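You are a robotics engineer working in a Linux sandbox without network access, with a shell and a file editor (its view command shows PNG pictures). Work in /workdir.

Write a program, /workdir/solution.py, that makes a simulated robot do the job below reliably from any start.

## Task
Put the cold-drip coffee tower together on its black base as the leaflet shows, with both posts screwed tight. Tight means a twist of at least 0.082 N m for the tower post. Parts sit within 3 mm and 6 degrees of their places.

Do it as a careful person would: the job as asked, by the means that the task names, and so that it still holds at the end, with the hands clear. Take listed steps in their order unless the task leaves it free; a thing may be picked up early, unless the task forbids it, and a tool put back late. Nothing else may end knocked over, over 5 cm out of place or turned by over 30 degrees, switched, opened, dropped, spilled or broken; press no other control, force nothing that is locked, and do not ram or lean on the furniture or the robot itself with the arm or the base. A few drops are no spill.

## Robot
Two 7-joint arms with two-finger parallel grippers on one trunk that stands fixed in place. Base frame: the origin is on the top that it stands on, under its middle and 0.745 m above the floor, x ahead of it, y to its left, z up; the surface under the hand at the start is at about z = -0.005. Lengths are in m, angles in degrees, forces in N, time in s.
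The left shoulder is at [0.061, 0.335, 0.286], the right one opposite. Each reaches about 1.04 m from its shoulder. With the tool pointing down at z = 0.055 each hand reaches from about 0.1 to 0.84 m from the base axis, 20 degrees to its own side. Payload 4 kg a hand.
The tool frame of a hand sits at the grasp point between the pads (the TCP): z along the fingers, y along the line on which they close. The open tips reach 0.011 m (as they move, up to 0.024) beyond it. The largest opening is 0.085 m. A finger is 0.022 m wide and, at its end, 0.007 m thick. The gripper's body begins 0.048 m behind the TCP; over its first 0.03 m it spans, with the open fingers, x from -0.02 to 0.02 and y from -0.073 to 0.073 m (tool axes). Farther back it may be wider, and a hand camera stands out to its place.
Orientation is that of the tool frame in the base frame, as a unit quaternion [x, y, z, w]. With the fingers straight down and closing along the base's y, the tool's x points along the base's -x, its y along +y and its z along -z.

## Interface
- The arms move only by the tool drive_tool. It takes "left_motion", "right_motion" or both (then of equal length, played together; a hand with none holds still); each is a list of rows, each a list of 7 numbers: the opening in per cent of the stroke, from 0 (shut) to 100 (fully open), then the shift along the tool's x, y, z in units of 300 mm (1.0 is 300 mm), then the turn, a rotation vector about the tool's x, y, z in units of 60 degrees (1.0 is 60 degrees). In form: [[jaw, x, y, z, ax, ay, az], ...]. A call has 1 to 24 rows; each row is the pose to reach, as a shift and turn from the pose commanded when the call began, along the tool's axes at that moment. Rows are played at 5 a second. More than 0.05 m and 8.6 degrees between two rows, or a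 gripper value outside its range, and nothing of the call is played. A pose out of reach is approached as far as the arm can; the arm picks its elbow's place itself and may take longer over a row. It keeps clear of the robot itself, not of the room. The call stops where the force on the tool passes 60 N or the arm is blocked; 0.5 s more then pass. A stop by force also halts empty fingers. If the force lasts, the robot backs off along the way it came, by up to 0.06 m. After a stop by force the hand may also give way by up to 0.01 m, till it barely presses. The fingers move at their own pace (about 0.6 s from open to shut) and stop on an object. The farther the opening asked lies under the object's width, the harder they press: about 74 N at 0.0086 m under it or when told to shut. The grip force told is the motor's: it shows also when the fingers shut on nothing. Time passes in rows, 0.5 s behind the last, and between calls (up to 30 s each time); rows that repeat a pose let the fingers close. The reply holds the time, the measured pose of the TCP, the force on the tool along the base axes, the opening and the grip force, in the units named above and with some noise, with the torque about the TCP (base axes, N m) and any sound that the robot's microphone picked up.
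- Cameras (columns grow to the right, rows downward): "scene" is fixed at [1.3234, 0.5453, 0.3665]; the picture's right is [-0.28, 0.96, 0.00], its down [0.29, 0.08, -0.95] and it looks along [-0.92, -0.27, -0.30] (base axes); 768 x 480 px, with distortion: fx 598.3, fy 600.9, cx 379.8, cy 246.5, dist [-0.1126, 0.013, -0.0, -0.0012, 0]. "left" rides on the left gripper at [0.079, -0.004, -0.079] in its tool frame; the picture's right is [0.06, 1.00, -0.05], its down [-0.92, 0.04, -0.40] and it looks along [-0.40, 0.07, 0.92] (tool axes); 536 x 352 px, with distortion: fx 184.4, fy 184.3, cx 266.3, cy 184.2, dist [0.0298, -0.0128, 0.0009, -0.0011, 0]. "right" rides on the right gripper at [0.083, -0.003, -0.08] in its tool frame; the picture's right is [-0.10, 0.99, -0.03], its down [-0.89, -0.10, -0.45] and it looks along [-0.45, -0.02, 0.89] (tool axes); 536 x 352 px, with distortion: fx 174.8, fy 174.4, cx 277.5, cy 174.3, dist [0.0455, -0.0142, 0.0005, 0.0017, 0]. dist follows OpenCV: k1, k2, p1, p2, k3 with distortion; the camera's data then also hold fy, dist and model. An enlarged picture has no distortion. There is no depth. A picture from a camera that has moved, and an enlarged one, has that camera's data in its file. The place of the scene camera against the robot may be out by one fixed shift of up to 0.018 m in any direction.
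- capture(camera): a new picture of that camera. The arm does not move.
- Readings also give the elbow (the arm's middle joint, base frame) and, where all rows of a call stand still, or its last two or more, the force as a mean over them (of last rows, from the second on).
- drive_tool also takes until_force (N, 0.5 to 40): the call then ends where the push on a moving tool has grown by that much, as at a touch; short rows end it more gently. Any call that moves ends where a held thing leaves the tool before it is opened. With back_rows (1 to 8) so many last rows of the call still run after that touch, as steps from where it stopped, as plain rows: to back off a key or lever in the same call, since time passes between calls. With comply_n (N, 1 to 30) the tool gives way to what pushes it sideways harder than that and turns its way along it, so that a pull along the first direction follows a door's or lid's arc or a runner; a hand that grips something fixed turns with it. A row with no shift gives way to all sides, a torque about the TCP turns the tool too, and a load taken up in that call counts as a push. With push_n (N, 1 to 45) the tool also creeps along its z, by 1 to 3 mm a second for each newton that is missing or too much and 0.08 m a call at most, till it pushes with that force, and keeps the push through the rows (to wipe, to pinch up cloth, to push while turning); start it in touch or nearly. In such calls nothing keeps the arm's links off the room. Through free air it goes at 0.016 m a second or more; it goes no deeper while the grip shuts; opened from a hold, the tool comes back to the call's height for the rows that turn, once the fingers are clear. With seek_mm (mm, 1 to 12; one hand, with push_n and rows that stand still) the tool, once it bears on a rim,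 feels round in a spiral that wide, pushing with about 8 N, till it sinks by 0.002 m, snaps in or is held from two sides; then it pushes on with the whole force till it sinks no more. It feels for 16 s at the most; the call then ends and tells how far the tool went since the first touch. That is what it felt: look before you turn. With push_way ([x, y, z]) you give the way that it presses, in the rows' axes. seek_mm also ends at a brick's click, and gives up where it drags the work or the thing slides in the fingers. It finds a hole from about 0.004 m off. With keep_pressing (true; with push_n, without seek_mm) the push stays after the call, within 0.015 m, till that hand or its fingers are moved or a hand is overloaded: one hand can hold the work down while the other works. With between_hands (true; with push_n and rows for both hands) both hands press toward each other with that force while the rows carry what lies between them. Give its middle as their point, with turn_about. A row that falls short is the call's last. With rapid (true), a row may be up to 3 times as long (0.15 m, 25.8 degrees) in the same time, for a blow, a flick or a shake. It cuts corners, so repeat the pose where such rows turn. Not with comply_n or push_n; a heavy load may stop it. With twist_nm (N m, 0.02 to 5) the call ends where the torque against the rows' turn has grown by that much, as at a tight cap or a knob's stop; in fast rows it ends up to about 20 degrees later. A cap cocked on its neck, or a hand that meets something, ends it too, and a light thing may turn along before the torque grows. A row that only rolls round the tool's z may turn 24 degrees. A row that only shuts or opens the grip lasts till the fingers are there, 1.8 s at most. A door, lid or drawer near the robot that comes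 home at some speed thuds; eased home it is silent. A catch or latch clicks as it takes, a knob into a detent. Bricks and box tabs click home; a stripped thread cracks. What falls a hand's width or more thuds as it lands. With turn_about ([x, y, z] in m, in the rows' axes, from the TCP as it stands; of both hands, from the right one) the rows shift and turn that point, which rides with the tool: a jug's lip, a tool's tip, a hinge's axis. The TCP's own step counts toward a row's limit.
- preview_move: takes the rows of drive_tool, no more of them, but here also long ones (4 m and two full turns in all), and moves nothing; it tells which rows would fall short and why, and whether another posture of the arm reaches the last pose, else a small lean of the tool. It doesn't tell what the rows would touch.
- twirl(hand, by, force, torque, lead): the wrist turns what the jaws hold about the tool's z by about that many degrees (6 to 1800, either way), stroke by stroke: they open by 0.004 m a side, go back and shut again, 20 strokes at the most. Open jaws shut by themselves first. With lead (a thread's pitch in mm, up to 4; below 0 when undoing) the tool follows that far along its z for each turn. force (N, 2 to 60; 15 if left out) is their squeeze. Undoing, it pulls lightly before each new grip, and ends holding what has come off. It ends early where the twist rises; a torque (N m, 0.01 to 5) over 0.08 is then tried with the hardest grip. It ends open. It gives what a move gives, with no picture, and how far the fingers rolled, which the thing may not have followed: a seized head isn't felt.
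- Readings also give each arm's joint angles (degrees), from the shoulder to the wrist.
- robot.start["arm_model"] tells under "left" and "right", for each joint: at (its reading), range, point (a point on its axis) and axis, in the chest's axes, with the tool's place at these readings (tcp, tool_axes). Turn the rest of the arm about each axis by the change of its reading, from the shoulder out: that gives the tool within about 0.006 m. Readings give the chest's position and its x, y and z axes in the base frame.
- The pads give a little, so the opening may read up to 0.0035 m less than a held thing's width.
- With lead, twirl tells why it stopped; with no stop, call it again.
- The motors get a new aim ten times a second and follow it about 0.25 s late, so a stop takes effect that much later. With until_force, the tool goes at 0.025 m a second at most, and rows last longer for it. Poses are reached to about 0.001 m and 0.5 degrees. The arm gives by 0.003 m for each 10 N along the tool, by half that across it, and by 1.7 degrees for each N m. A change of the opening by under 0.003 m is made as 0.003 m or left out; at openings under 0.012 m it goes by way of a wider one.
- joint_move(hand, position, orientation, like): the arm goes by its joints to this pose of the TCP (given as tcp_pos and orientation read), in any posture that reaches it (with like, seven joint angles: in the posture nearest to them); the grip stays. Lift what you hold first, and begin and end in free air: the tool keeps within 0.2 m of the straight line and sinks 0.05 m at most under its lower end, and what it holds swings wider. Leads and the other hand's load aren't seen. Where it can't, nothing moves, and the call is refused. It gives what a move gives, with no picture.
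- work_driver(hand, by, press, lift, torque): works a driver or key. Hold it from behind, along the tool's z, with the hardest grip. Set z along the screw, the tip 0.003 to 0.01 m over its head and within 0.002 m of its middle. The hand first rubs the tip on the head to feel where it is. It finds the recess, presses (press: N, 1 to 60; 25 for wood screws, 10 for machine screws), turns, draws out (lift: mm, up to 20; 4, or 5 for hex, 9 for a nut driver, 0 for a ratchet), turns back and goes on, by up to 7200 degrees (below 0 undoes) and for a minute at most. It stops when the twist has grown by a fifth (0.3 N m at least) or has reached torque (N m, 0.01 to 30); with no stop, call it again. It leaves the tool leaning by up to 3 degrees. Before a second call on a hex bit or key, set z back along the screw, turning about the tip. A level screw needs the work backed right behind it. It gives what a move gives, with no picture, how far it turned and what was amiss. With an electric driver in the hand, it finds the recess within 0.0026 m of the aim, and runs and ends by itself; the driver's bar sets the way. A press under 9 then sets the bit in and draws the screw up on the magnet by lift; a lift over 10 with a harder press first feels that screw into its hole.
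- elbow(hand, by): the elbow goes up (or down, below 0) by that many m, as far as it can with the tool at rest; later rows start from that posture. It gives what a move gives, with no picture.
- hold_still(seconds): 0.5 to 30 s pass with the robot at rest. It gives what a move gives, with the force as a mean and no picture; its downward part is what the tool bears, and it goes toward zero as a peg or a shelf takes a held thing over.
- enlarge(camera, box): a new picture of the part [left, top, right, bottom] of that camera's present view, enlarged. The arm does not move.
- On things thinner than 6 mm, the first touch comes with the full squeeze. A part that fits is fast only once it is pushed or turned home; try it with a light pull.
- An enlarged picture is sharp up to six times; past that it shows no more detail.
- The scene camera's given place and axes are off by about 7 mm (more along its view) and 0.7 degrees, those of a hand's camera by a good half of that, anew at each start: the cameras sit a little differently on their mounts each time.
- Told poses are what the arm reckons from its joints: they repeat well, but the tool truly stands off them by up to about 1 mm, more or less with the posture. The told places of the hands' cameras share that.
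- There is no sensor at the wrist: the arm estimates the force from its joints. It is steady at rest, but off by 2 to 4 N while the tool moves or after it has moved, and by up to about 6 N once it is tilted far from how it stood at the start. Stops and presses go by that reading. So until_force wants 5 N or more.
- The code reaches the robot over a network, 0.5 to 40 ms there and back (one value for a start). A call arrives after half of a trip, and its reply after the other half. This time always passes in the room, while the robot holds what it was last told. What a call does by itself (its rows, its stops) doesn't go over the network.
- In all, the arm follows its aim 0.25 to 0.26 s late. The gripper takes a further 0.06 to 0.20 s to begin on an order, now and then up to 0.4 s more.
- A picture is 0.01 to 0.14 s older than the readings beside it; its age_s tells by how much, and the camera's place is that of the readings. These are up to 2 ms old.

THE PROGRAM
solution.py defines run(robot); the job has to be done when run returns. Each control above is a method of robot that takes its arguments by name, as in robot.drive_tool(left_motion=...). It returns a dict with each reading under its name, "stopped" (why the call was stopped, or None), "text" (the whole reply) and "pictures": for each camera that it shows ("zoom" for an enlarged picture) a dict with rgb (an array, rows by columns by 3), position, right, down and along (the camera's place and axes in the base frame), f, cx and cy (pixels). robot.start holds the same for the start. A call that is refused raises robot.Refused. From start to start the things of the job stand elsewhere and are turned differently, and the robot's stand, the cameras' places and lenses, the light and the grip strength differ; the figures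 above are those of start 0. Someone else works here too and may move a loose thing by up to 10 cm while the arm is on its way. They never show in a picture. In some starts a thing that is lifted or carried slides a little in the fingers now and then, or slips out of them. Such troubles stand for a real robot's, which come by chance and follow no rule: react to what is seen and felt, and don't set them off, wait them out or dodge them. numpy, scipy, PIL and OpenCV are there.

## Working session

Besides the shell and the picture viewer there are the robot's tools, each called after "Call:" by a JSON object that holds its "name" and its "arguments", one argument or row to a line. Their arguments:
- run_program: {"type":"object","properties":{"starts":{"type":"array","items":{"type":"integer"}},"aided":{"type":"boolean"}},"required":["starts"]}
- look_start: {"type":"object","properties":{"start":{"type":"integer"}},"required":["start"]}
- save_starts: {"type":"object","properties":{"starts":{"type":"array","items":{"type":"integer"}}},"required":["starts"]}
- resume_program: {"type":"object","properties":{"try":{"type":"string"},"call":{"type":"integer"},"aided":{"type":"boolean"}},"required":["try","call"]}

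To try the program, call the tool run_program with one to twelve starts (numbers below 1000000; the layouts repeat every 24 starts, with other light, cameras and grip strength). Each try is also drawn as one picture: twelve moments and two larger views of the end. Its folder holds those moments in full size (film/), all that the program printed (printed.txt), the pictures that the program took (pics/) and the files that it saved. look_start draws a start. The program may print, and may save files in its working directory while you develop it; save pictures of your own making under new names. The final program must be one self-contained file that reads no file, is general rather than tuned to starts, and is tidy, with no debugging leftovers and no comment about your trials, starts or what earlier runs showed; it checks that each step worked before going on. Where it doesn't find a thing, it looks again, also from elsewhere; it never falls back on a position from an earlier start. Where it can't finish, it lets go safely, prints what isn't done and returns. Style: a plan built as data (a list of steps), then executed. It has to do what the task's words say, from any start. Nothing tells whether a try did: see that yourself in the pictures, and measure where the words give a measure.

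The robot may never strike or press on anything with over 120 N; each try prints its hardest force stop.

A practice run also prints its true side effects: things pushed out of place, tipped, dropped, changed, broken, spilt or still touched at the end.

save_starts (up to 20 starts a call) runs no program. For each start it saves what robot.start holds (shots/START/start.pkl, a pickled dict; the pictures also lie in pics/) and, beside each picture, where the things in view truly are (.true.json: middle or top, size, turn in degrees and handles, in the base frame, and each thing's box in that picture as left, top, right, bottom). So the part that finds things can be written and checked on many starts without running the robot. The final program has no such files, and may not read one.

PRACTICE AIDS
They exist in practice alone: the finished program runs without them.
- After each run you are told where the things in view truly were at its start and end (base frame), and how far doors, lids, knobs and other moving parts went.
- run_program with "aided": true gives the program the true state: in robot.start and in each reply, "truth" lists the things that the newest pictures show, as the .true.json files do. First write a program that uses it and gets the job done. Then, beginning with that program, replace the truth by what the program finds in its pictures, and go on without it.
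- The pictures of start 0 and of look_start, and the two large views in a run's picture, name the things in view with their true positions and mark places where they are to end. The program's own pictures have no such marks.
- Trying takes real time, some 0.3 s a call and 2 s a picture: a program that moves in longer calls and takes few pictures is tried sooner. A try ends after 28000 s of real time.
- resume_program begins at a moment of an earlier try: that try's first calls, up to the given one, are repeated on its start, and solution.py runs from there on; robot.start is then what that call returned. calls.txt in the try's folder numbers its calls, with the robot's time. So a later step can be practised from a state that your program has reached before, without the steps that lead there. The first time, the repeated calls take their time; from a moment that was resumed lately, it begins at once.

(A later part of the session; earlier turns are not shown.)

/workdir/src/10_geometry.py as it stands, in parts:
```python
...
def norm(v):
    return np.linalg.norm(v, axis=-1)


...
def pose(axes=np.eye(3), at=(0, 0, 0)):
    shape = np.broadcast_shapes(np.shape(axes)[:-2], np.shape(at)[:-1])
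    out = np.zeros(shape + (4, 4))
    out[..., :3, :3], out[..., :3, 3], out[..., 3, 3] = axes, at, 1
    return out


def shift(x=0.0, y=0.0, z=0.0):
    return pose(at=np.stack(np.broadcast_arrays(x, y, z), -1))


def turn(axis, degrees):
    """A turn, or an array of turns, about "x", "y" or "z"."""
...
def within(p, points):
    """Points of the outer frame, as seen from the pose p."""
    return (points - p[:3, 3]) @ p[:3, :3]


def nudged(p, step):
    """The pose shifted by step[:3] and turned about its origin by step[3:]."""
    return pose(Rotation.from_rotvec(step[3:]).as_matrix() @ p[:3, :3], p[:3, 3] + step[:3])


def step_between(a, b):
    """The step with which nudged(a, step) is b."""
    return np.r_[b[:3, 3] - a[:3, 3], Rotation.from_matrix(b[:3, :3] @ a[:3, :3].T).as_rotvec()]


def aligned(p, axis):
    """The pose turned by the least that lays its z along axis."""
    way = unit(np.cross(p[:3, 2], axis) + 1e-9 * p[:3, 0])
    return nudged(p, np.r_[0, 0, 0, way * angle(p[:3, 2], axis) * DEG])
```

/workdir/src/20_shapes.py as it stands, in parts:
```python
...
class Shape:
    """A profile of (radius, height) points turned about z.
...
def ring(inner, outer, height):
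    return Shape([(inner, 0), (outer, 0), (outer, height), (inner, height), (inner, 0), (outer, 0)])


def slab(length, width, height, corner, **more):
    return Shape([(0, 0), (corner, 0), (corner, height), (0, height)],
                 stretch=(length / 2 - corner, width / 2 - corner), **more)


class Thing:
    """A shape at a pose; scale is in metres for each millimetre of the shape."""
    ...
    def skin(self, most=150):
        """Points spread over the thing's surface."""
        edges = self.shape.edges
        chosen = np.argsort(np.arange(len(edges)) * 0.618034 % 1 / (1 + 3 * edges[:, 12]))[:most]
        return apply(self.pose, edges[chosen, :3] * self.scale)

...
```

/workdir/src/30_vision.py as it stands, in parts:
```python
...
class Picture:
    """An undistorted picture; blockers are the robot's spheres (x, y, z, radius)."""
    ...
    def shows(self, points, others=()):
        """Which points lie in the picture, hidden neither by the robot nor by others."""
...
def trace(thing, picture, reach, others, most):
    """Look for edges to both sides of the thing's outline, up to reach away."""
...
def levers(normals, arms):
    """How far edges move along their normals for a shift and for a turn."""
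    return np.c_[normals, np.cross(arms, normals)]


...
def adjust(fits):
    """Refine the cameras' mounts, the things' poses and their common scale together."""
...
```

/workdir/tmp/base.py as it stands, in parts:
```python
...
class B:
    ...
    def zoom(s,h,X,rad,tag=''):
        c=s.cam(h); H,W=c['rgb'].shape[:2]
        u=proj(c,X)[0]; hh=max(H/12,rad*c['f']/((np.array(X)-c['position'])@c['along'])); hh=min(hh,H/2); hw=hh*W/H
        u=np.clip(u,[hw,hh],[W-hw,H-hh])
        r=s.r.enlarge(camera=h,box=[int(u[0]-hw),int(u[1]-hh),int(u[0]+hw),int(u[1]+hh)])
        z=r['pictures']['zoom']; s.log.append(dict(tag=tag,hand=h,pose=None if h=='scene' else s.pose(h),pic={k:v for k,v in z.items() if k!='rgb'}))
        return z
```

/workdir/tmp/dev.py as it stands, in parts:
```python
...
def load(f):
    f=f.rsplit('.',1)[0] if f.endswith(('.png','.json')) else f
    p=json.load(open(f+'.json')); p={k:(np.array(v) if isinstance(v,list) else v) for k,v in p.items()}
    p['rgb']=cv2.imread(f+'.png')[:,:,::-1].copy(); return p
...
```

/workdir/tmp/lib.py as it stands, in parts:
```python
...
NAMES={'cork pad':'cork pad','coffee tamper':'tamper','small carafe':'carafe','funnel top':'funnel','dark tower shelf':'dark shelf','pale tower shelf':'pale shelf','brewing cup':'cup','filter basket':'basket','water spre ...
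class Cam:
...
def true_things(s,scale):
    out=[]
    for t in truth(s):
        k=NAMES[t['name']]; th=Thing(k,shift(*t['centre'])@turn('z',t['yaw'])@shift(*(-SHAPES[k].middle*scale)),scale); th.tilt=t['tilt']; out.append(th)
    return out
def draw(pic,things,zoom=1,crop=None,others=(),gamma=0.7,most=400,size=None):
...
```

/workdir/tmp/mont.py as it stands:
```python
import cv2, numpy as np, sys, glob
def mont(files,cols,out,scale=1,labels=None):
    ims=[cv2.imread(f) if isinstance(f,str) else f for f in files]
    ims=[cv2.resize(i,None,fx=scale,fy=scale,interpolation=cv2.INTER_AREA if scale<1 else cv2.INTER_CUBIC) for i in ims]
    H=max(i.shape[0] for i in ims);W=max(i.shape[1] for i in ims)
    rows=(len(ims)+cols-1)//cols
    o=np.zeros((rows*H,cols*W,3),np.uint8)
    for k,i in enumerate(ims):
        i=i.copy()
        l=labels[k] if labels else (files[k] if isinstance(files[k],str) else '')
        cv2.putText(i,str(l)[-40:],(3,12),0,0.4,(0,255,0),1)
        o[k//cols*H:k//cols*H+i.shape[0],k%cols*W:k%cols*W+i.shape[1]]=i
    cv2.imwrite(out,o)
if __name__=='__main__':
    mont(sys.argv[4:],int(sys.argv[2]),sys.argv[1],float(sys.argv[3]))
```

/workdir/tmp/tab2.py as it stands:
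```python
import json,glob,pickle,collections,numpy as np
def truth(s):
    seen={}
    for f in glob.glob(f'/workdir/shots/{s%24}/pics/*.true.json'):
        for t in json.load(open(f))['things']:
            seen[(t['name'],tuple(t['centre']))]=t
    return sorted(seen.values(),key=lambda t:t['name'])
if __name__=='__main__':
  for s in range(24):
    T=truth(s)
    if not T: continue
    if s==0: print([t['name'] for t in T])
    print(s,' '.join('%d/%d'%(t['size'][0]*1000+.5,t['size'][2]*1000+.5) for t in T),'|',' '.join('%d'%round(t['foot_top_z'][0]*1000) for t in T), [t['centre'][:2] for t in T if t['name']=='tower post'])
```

```bash
cd /workdir; python3 - <<'E'
import json
s=json.load(open('tmp/scales.json')); json.dump({k:v/1.0452 for k,v in s.items()},open('tmp/scales.json','w'))
E
cat >> tmp/lib.py <<'E'
SC={int(k):v*MM for k,v in json.load(open('/workdir/tmp/scales.json')).items()}
def refine(kind,build,par,inst,widths=(2,1.5,1,0.7,0.5,0.35,0.3,0.25,0.25),prior=1.5,up=True):
    """inst: list of [thing, pictures, others]"""
    from scipy.spatial import cKDTree
    names=list(par); x0=np.array([par[n] for n in names],float)+1.3e-3; x=x0.copy(); n=len(x)
    mk=lambda x:build(**dict(zip(names,x)))
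    for w in widths:
        SHAPES[kind]=sh=mk(x); tree=cKDTree(sh.edges[:,:3])
        keep=Shape._distance_field; Shape._distance_field=lambda s:None
        D=np.array([(mk(x+1e-6*e).edges[:,:3]-sh.edges[:,:3])/1e-6 for e in np.eye(n)]); Shape._distance_field=keep
        size=n+6*len(inst)+2*sum(len(i[1]) for i in inst); H=np.zeros((size,size)); g=np.zeros(size)
        H[range(n),range(n)]+=prior**-2; g[:n]-=(x-x0)*prior**-2; c=n+6*len(inst); sc=[]
        for k,I in enumerate(inst):
            I[0]=th=Thing(kind,I[0].pose,I[0].scale); i6=np.arange(n+6*k,n+6*k+6)
            H[i6,i6]+=np.r_[[3*MM]*3,[(0.01 if up else 1)*DEG]*2,2*DEG]**-2.
            for p in I[1]:
                t=trace(th,p,3*w*MM,I[2],1500); ii=np.r_[np.arange(n),i6,c,c+1]; H[[c,c+1],[c,c+1]]+=(0.15*MM)**-2; c+=2
                if t is None: continue
                idx=tree.query(within(th.pose,t.points)/th.scale)[1]
                J=np.c_[np.einsum('pni,ni->np',D[:,idx],t.normals@th.pose[:3,:3])*th.scale,levers(t.normals,t.points-th.pose[:3,3]),t.across]
                wd=np.hypot(w*MM,0.6*t.depth)[:,None]
                a=t.strength*np.exp(-0.5*(t.offsets/wd)**2); sc.append(a.max(1)@t.weight/t.weight.sum()); a=a**2; a/=a.sum(1,keepdims=True)+0.02; a*=(200*t.weight/((0.2*MM)**2+(0.6*t.depth)**2))[:,None]
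                H[np.ix_(ii,ii)]+=(J.T*a.sum(1))@J; g[ii]+=J.T@(a*t.offsets).sum(1)
        d=np.linalg.solve(H,g); x+=d[:n]
        for k,I in enumerate(inst): I[0].pose=nudged(I[0].pose,d[n+6*k:n+6*k+6])
    SHAPES[kind]=mk(x)
    for I in inst: I[0]=Thing(kind,I[0].pose,I[0].scale)
    sd=np.sqrt(np.diag(inv(H)))[:n]
    print(kind,'score %.2f'%np.mean(sc),len(sc),', '.join('%s=%.2f%s'%(a,b,'?' if e>0.25 else '') for a,b,e in zip(names,x,sd)))
    par.update(zip(names,x))
E
cat > tmp/models.py <<'E'
from lib import *
def stud(sr,sh): return Shape([(0,0),(sr,0),(sr,sh-1),(sr-0.9,sh),(0,sh)])
M={
'base':(lambda a,b,t,py,px,r1,r2,h1,tx,ty,r3,r4,h2,sr,sh:Shape([(0,-t),(2,-t),(2,-0.8),(1.2,0),(0,0)],stretch=(a-2,b-2),extras=[(ring(r1,r2,h1),0,py),(ring(r3,r4,h2),tx,ty),(stud(sr,sh),-px,py),(stud(sr,sh),px,py)]),
  dict(a=92.5,b=70,t=16,py=-24,px=65,r1=30,r2=33,h1=3,tx=-60,ty=42,r3=21,r4=24,h2=5,sr=2.9,sh=15)),
'post':(lambda r1,z1,r2,z2,r3,c:Shape([(0,0),(r1,0),(r1,z1),(r2,z1),(r2,z2),(r3,z2),(r3,256-c),(r3-c,256),(0,256)]),dict(r1=9.7,z1=114,r2=6.6,z2=230,r3=3.9,c=1)),
'cork pad':(lambda r,h,c:Shape([(0,0),(r,0),(r,h-c),(r-c,h),(0,h)]),dict(r=29,h=14,c=1)),
'tamper':(lambda r1,z1,r2,z2,r3,z3,z4,r4,h:Shape([(0,0),(r1,0),(r1,z1),(r2,z1),(r2,z2),(r3,z3),(r3,z4),(r4,h),(0,h)]),dict(r1=20,z1=8,r2=8,z2=29,r3=14,z3=35,z4=50,r4=8,h=56)),
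'carafe':(lambda r,h,ri,b:Shape([(0,0),(r,0),(r,h),(ri,h),(ri,b),(0,b)],clear=True),dict(r=27,h=68,ri=25,b=3)),
'funnel':(lambda r0,r1,z1,r2,h,r3,z2:Shape([(r0,0),(r1,0),(r1,z1),(r2,z1),(r2,h),(r3,h),(r0,z2),(r0,0)]),dict(r0=5,r1=24,z1=8,r2=28,h=20,r3=24,z2=3)),
'dark shelf':(lambda l,w,h,c,x,r1,r2:slab(l,w,h,c,bores=[(-x,r1),(0,r2),(x,r1)]),dict(l=172,w=56,h=8,c=10,x=65,r1=6.9,r2=16.3)),
'pale shelf':(lambda l,w,h,c,x,r1,r2:slab(l,w,h,c,bores=[(-x,r1),(0,r2),(x,r1)]),dict(l=172,w=56,h=8,c=10,x=65,r1=4.2,r2=16.3)),
'cup':(lambda r1,z1,r2,h,ri,b,rb,b1,b2:Shape([(0,0),(r1,0),(r1,z1),(r2,z1),(r2,h),(ri,h),(ri,b),(0,b)],marks=[(rb,b1),(rb,b2)],clear=True),dict(r1=16,z1=14,r2=27,h=66,ri=24.6,b=17,rb=27.5,b1=18,b2=31)),
'basket':(lambda r1,z1,r2,h,ri,b:Shape([(0,0),(r1,0),(r1,z1),(r2,z1),(r2,h),(ri,h),(ri-1,b),(0,b)]),dict(r1=24,z1=39,r2=28,h=52,ri=23,b=2)),
'spreader':(lambda r1,z1,r2,c:Shape([(0,0),(r1,0),(r1,z1),(r2,z1),(r2,18-c),(r2-c,18),(0,18)]),dict(r1=22.3,z1=6,r2=27,c=1)),
'valve':(lambda r0,r1,z1,r2,z2,r3,z3,r4,r5,r6,z6,z7:Shape([(0,0),(r0,0),(r1,z1),(r2,z1),(r2,z2),(r3,z2),(r3,z3),(r4,z3),(r4,50),(r5,50),(r6,z6),(r6,z7),(0,z7)]),dict(r0=1.8,r1=4.2,z1=11.5,r2=9,z2=21,r3=16,z3=27,r4=21,r5=12.5,r6=11,z6=48.5,z7=34)),
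'knob':(lambda r,z1,r2,z2,r3,h:Shape([(0,0),(r,0),(r,z1),(r2,z2),(r3,h),(0,h)]),dict(r=11,z1=19,r2=8.5,z2=24.5,r3=4,h=27)),
'flask':(lambda r1,z1,r2,ri,b,rb,b1,db,e:Shape([(0,0),(r1,0),(r1,z1),(r2,z1),(r2,85),(ri,85),(ri,b),(0,b)],marks=[(rb,b1+db*k+s*e) for k in range(5) for s in(-1,1)],clear=True),dict(r1=10,z1=15,r2=28,ri=26,b=19,rb=28.3,b1=27,db=14,e=0.8)),
'lid':(lambda r1,z1,r2,z2,r3,z3,r4,z4,r5:Shape([(0,0),(r1,0),(r1,z1),(r2,z1),(r2,z2),(r3,z3),(r4,z3),(r4,z4),(r5,31),(0,31)]),dict(r1=25.3,z1=7,r2=29,z2=11,r3=26.6,z3=13.4,r4=9.7,z4=28,r5=7)),
}
M['flask']=(lambda r1,z1,r2,ri,b,rb,b1,db,e:Shape([(0,0),(r1,0),(r1,z1),(r2,z1),(r2,85),(ri,85),(ri,b),(0,b)],marks=[(rb,b1+db*k+s*e) for k in range(4) for s in(-1,1)],clear=True),dict(r1=10,z1=15,r2=28,ri=26,b=19,rb=28.3,b1=32,db=14,e=0.8))
for k,(b,p) in M.items(): SHAPES[k]=b(**p)
E
cat > tmp/t.py <<'E'
from models import *
cams={n:Cam(n) for n in('left','scene')}; P=[]
for run in ('005_start7','006_start7'):
    L=pickle.load(open(f'/workdir/runs/{run}/log.pkl','rb')); fs=sorted(glob.glob(f'/workdir/runs/{run}/pics/*zoom.png'))
    for l,f in zip(L,fs):
        p=Picture(cams[l['hand']],load(f),np.zeros((0,4))); p.tag=NAMES[l['tag']]; P.append(p)
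sc=MM
base=Thing('base',shift(0.4658,-0.0492,0.026)@turn('z',-49.5),sc)
B=[p for p in P if p.tag=='base']
F=[fit(base,[p],(6,6,6),(0.3,0.3,2),starts=30) for p in B]
f=Fit(F[1].thing,0,0,[t for f in F for t in f.traces]); adjust([f]); base=f.thing
def rep():
    print('scale',T[0].scale)
    for c in cams.values(): print(c.name,step_between(np.eye(4),c.fix)/([MM]*3+[DEG]*3))
T=[base]; rep()
base.scale=sc
I=[[base,B,()]]; refine('base',*M['base'],I); base=I[0][0]
f=fit(base,B,(1,1,1),(.1,.1,.5)); adjust([f]); base=f.thing
T0=[base]+true_things(7,sc); T=list(T0); rep()
def pics(t): return [p for p in P if p.tag==t.kind and p.shows(t.skin()).mean()>0.2]
for it in range(3):
    for t in T: t.scale=sc
    F=[fit(t,pics(t),(2,2,2),(.01,.01,1),others=[o for o in T if o is not t],doubt=(1.5 if it==0 else .4)*MM) for t in T]
    print(np.array([f.score for f in F])); adjust(F); T=[f.thing for f in F]; rep()
    for t in T: t.scale=sc; t.pose=aligned(t.pose,UP)
    for k in M:
        idx=[i for i,t in enumerate(T) if t.kind==k]; I=[[T[i],pics(T[i]),[o for o in T if o is not T[i]]] for i in idx]
        import io,contextlib
        with contextlib.redirect_stdout(io.StringIO() if it<2 else sys.stdout): refine(k,*M[k],I,widths=(1,0.7,0.5,0.35,0.3,0.25))
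        for i,J in zip(idx,I): T[i]=J[0]
for a,b in zip(T,T0): print(a.kind,(a.middle-b.middle)*1e3,a.pose[2,3]*1e3)
N=np.array([step_between(np.eye(4),c.nudge)/([MM]*3+[DEG]*3) for c in P]); print(N.std(0))
ims=[]
for t in T:
    if t.kind in ('post',): continue
    Q=sorted(pics(t),key=lambda p:-p.f/norm(p.eye-t.middle))[:2]
    ims+=[draw(p,[t],crop=t,size=320,most=300,others=T) for p in Q]
mont(ims,6,'/workdir/tmp/a.png')
E
cd tmp; time python3 t.py
```

```text
scale 0.0010096594626484347
left [ 3.67 -1.99 -1.63  0.21 -0.06 -0.03]
scene [-11.32  -2.91  -9.55   0.32   0.52  -0.3 ]
base score 0.47 5 a=93.81, b=69.50, t=18.65, py=-24.50, px=66.35, r1=30.88, r2=32.87, h1=3.50, tx=-60.23, ty=41.02, r3=21.60, r4=24.03, h2=4.80, sr=2.65, sh=13.65
scale 0.000998155702672423
left [ 2.92 -0.85 -0.93  0.36  0.05 -0.1 ]
scene [-7.27 -1.48 -6.34  0.4   0.25 -0.36]
[0.66 0.41 0.62 0.71 0.74 0.46 0.65 0.6  0.7  0.79 0.64 0.64 0.57 0.62 0.73 0.54 0.47]
scale 0.0009978573456748052
left [ 3.47  0.69 -2.38  0.51 -0.17 -0.12]
scene [-9.15 -4.5  -0.15  0.38  0.39 -0.23]Traceback (most recent call last):
  File "/workdir/tmp/t.py", line 29, in <module>
    with contextlib.redirect_stdout(io.StringIO() if it<2 else sys.stdout): refine(k,*M[k],I,widths=(1,0.7,0.5,0.35,0.3,0.25))
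                                                                            ~~~~~~^^^^^^^^^^^^^^^^^^^^^^^^^^^^^^^^^^^^^^^^^^^^
  File "/workdir/tmp/lib.py", line 38, in refine
    D=np.array([(mk(x+1e-6*e).edges[:,:3]-sh.edges[:,:3])/1e-6 for e in np.eye(n)]); Shape._distance_field=keep
                 ~~~~~~~~~~~~~~~~~~~~~~~~^~~~~~~~~~~~~~~
ValueError: operands could not be broadcast together with shapes (848,3) (776,3) 

real	0m7.410s
user	0m6.946s
sys	0m0.470s
```

View /workdir/tmp/a.png

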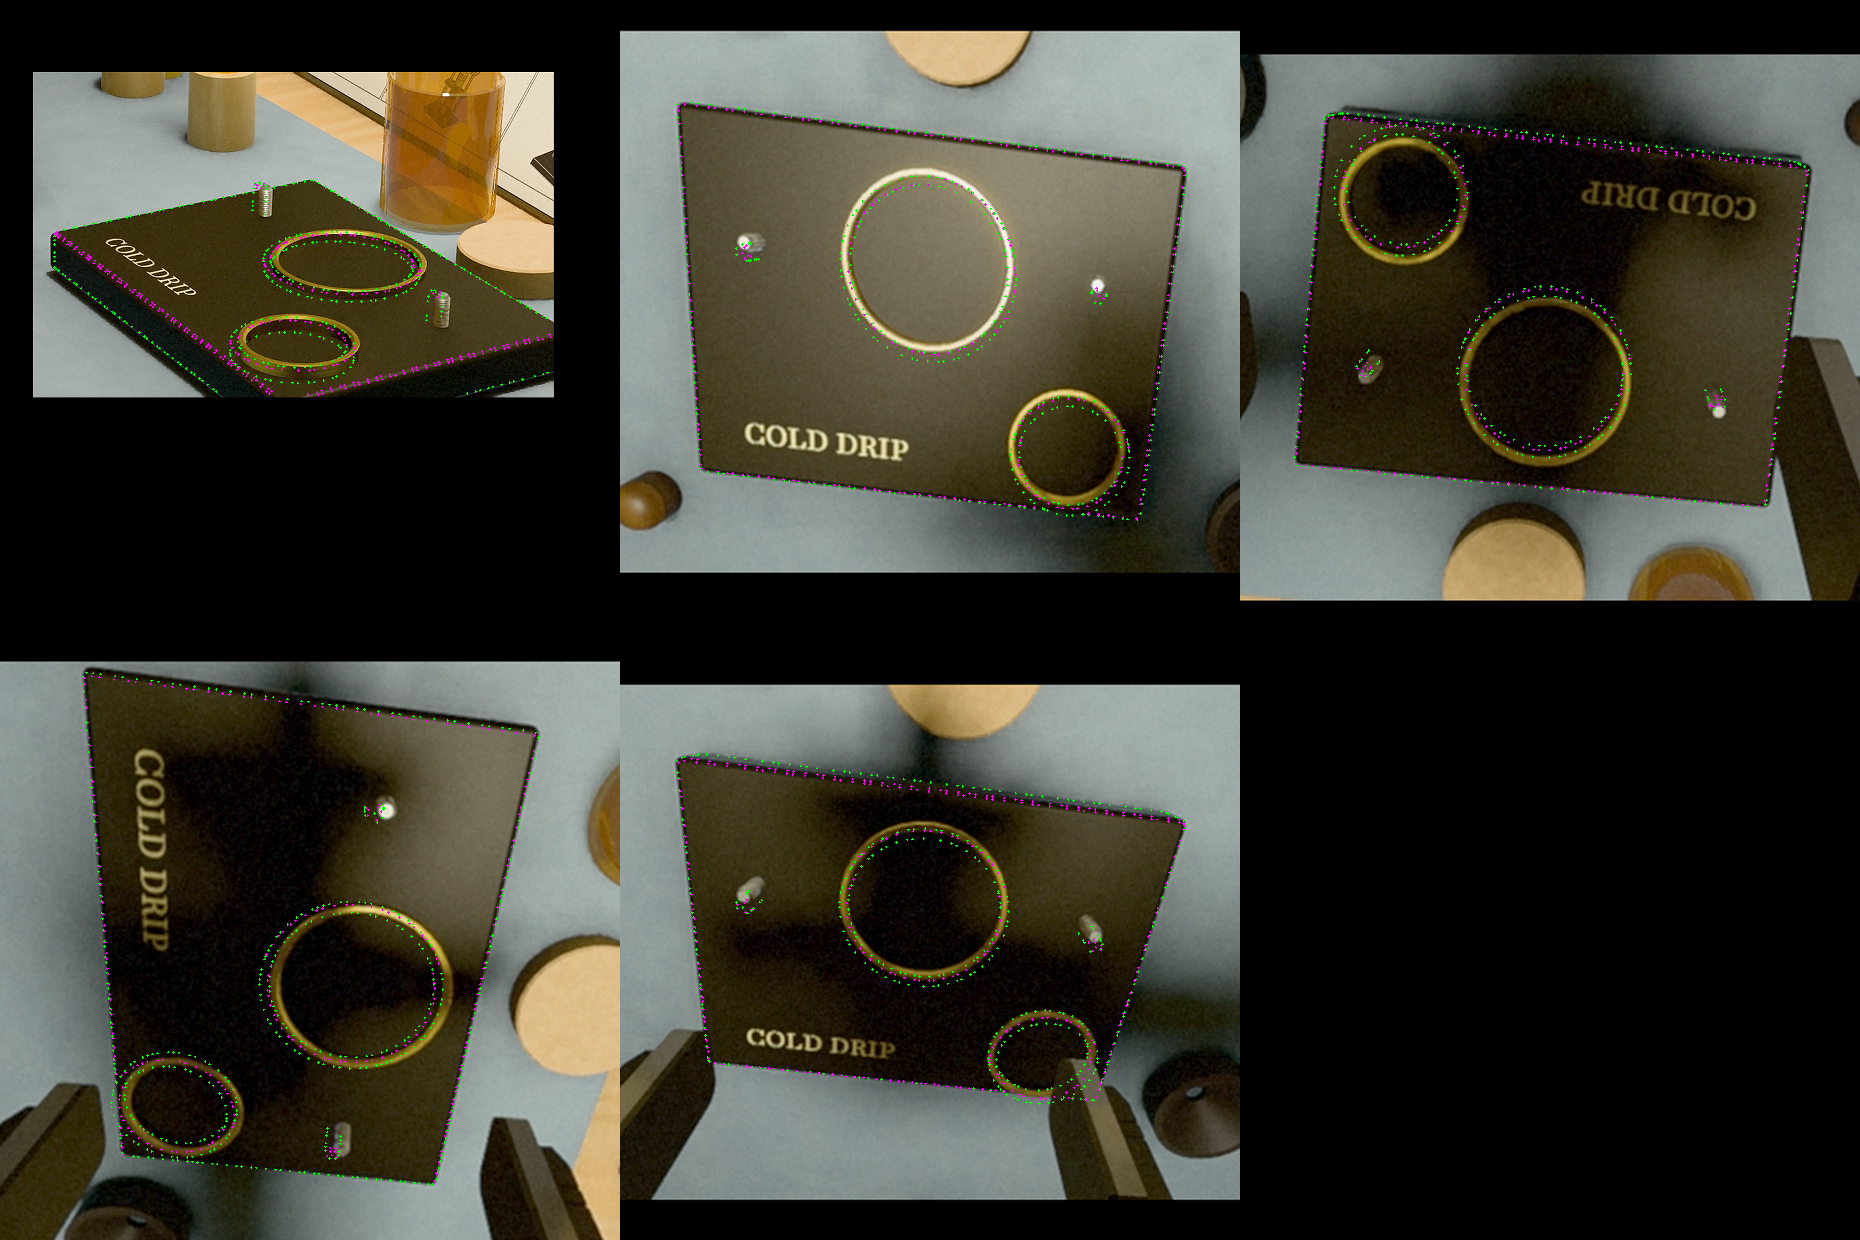

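```bash
cd /workdir/tmp; sed -i 's/float)+1.3e-3;/float)+np.random.rand(len(names))*3e-3;/' lib.py; rm a.png; time python3 t.py
```

```text
scale 0.0010096594626484347
left [ 3.67 -1.99 -1.63  0.21 -0.06 -0.03]
scene [-11.32  -2.91  -9.55   0.32   0.52  -0.3 ]
base score 0.47 5 a=93.80, b=69.50, t=18.64, py=-24.50, px=66.35, r1=30.88, r2=32.87, h1=3.50, tx=-60.24, ty=41.02, r3=21.61, r4=24.03, h2=4.81, sr=2.65, sh=13.65
scale 0.0009979476102010775
left [ 2.91 -0.83 -0.86  0.36  0.05 -0.1 ]
scene [-7.01 -1.79 -7.25  0.39  0.23 -0.31]
[0.66 0.41 0.63 0.71 0.74 0.46 0.65 0.59 0.7  0.79 0.64 0.64 0.57 0.63 0.74 0.53 0.47]
scale 0.0009976647378855212
left [ 3.45  0.68 -2.37  0.51 -0.16 -0.12]
scene [-9.34 -5.02 -0.69  0.35  0.39 -0.22]
[0.69 0.55 0.73 0.71 0.83 0.51 0.74 0.69 0.72 0.88 0.72 0.71 0.69 0.67 0.77 0.61 0.61]
scale 0.000999086984426043
left [ 3.62  1.09 -2.51  0.56 -0.2  -0.1 ]
scene [-7.97 -5.26  1.7   0.36  0.33 -0.16]
[0.7  0.56 0.74 0.8  0.83 0.53 0.75 0.7  0.73 0.89 0.72 0.69 0.7  0.68 0.77 0.62 0.62]
scale 0.0009997809881615645
left [ 3.64  1.2  -2.49  0.58 -0.21 -0.09]
scene [-6.96 -5.32  2.95  0.36  0.28 -0.12]
base score 0.61 5 a=93.92, b=68.84, t=17.03, py=-24.70, px=65.85, r1=30.67, r2=32.74, h1=4.07, tx=-59.83, ty=40.17, r3=21.14, r4=23.96, h2=5.41, sr=2.88, sh=14.05
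post score 0.70 20 r1=9.66, z1=114.79, r2=6.70, z2=229.91, r3=3.84, c=0.62
cork pad score 0.77 5 r=28.95, h=13.20, c=-0.03
tamper score 0.73 5 r1=19.96, z1=7.07, r2=7.82, z2=29.08, r3=13.93, z3=35.12, z4=49.02, r4=9.01, h=55.17
carafe score 0.69 4 r=26.84, h=68.03, ri=24.35, b=3.91
funnel score 0.72 6 r0=4.90, r1=23.48, z1=10.89, r2=27.95, h=22.79, r3=23.87, z2=6.67
dark shelf score 0.82 4 l=171.93, w=56.11, h=8.03, c=10.51, x=66.00, r1=7.01, r2=16.63
pale shelf score 0.88 4 l=171.86, w=56.13, h=8.11, c=10.65, x=65.76, r1=4.14, r2=16.43
cup score 0.54 5 r1=16.01, z1=14.69, r2=27.01, h=64.82, ri=25.42, b=16.90, rb=27.24, b1=18.61, b2=30.71
basket score 0.74 6 r1=23.59, z1=38.34, r2=28.04, h=50.47, ri=23.12, b=0.43
spreader score 0.59 5 r1=20.23, z1=8.76, r2=26.99, c=-0.04
valve score 0.53 5 r0=1.72, r1=6.45, z1=10.92, r2=8.81, z2=20.59, r3=15.53, z3=29.30, r4=20.73, r5=12.10, r6=12.15, z6=47.89, z7=30.85
knob score 0.68 8 r=10.92, z1=18.14, r2=9.44, z2=23.75, r3=5.92, h=26.45
flask score 0.61 6 r1=10.52, z1=16.99, r2=27.98, ri=25.79, b=20.13, rb=28.18, b1=32.03, db=14.00, e=1.08
lid score 0.68 6 r1=22.85, z1=7.73, r2=28.91, z2=11.77, r3=26.97, z3=14.03, r4=9.86, z4=27.87, r5=7.07
base [ 0.21 -0.4   4.05] 27.04655968046402
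cup [ 0.02  0.13 -0.01] 7.580481543546126
tamper [ 0.3   0.87 -0.4 ] 7.019734132585467
cork pad [ 0.69  0.71 -1.71] 5.679840660041044
dark shelf [ 0.9   1.15 -1.03] 17.952955049222034
valve [-0.01  0.47  0.11] 7.110715591356572
basket [-0.25  0.7   0.04] 7.808664262453386
lid [-0.05  0.76  0.13] 6.626667331521547
funnel [ 0.04  0.45 -1.93] 3.6760374440337316
pale shelf [ 0.31  0.99 -0.16] 18.783386058257292
knob [ 0.67  1.24 -0.38] 6.395922409004049
knob [ 0.18  0.9  -0.08] 6.694665900221534
carafe [ 1.06  0.44 -0.13] 6.8503840260936615
post [ 0.33  0.53 -0.47] 6.53056756594163
post [ 1.12 -0.28 -0.41] 6.590523686661866
flask [0.15 0.7  0.08] 6.57866771738363
spreader [ 0.49  0.06 -0.18] 6.804588942632163
[0.1  0.11 0.07 0.01 0.01 0.  ]
real	0m26.576s
user	0m26.218s
sys	0m0.455s
```

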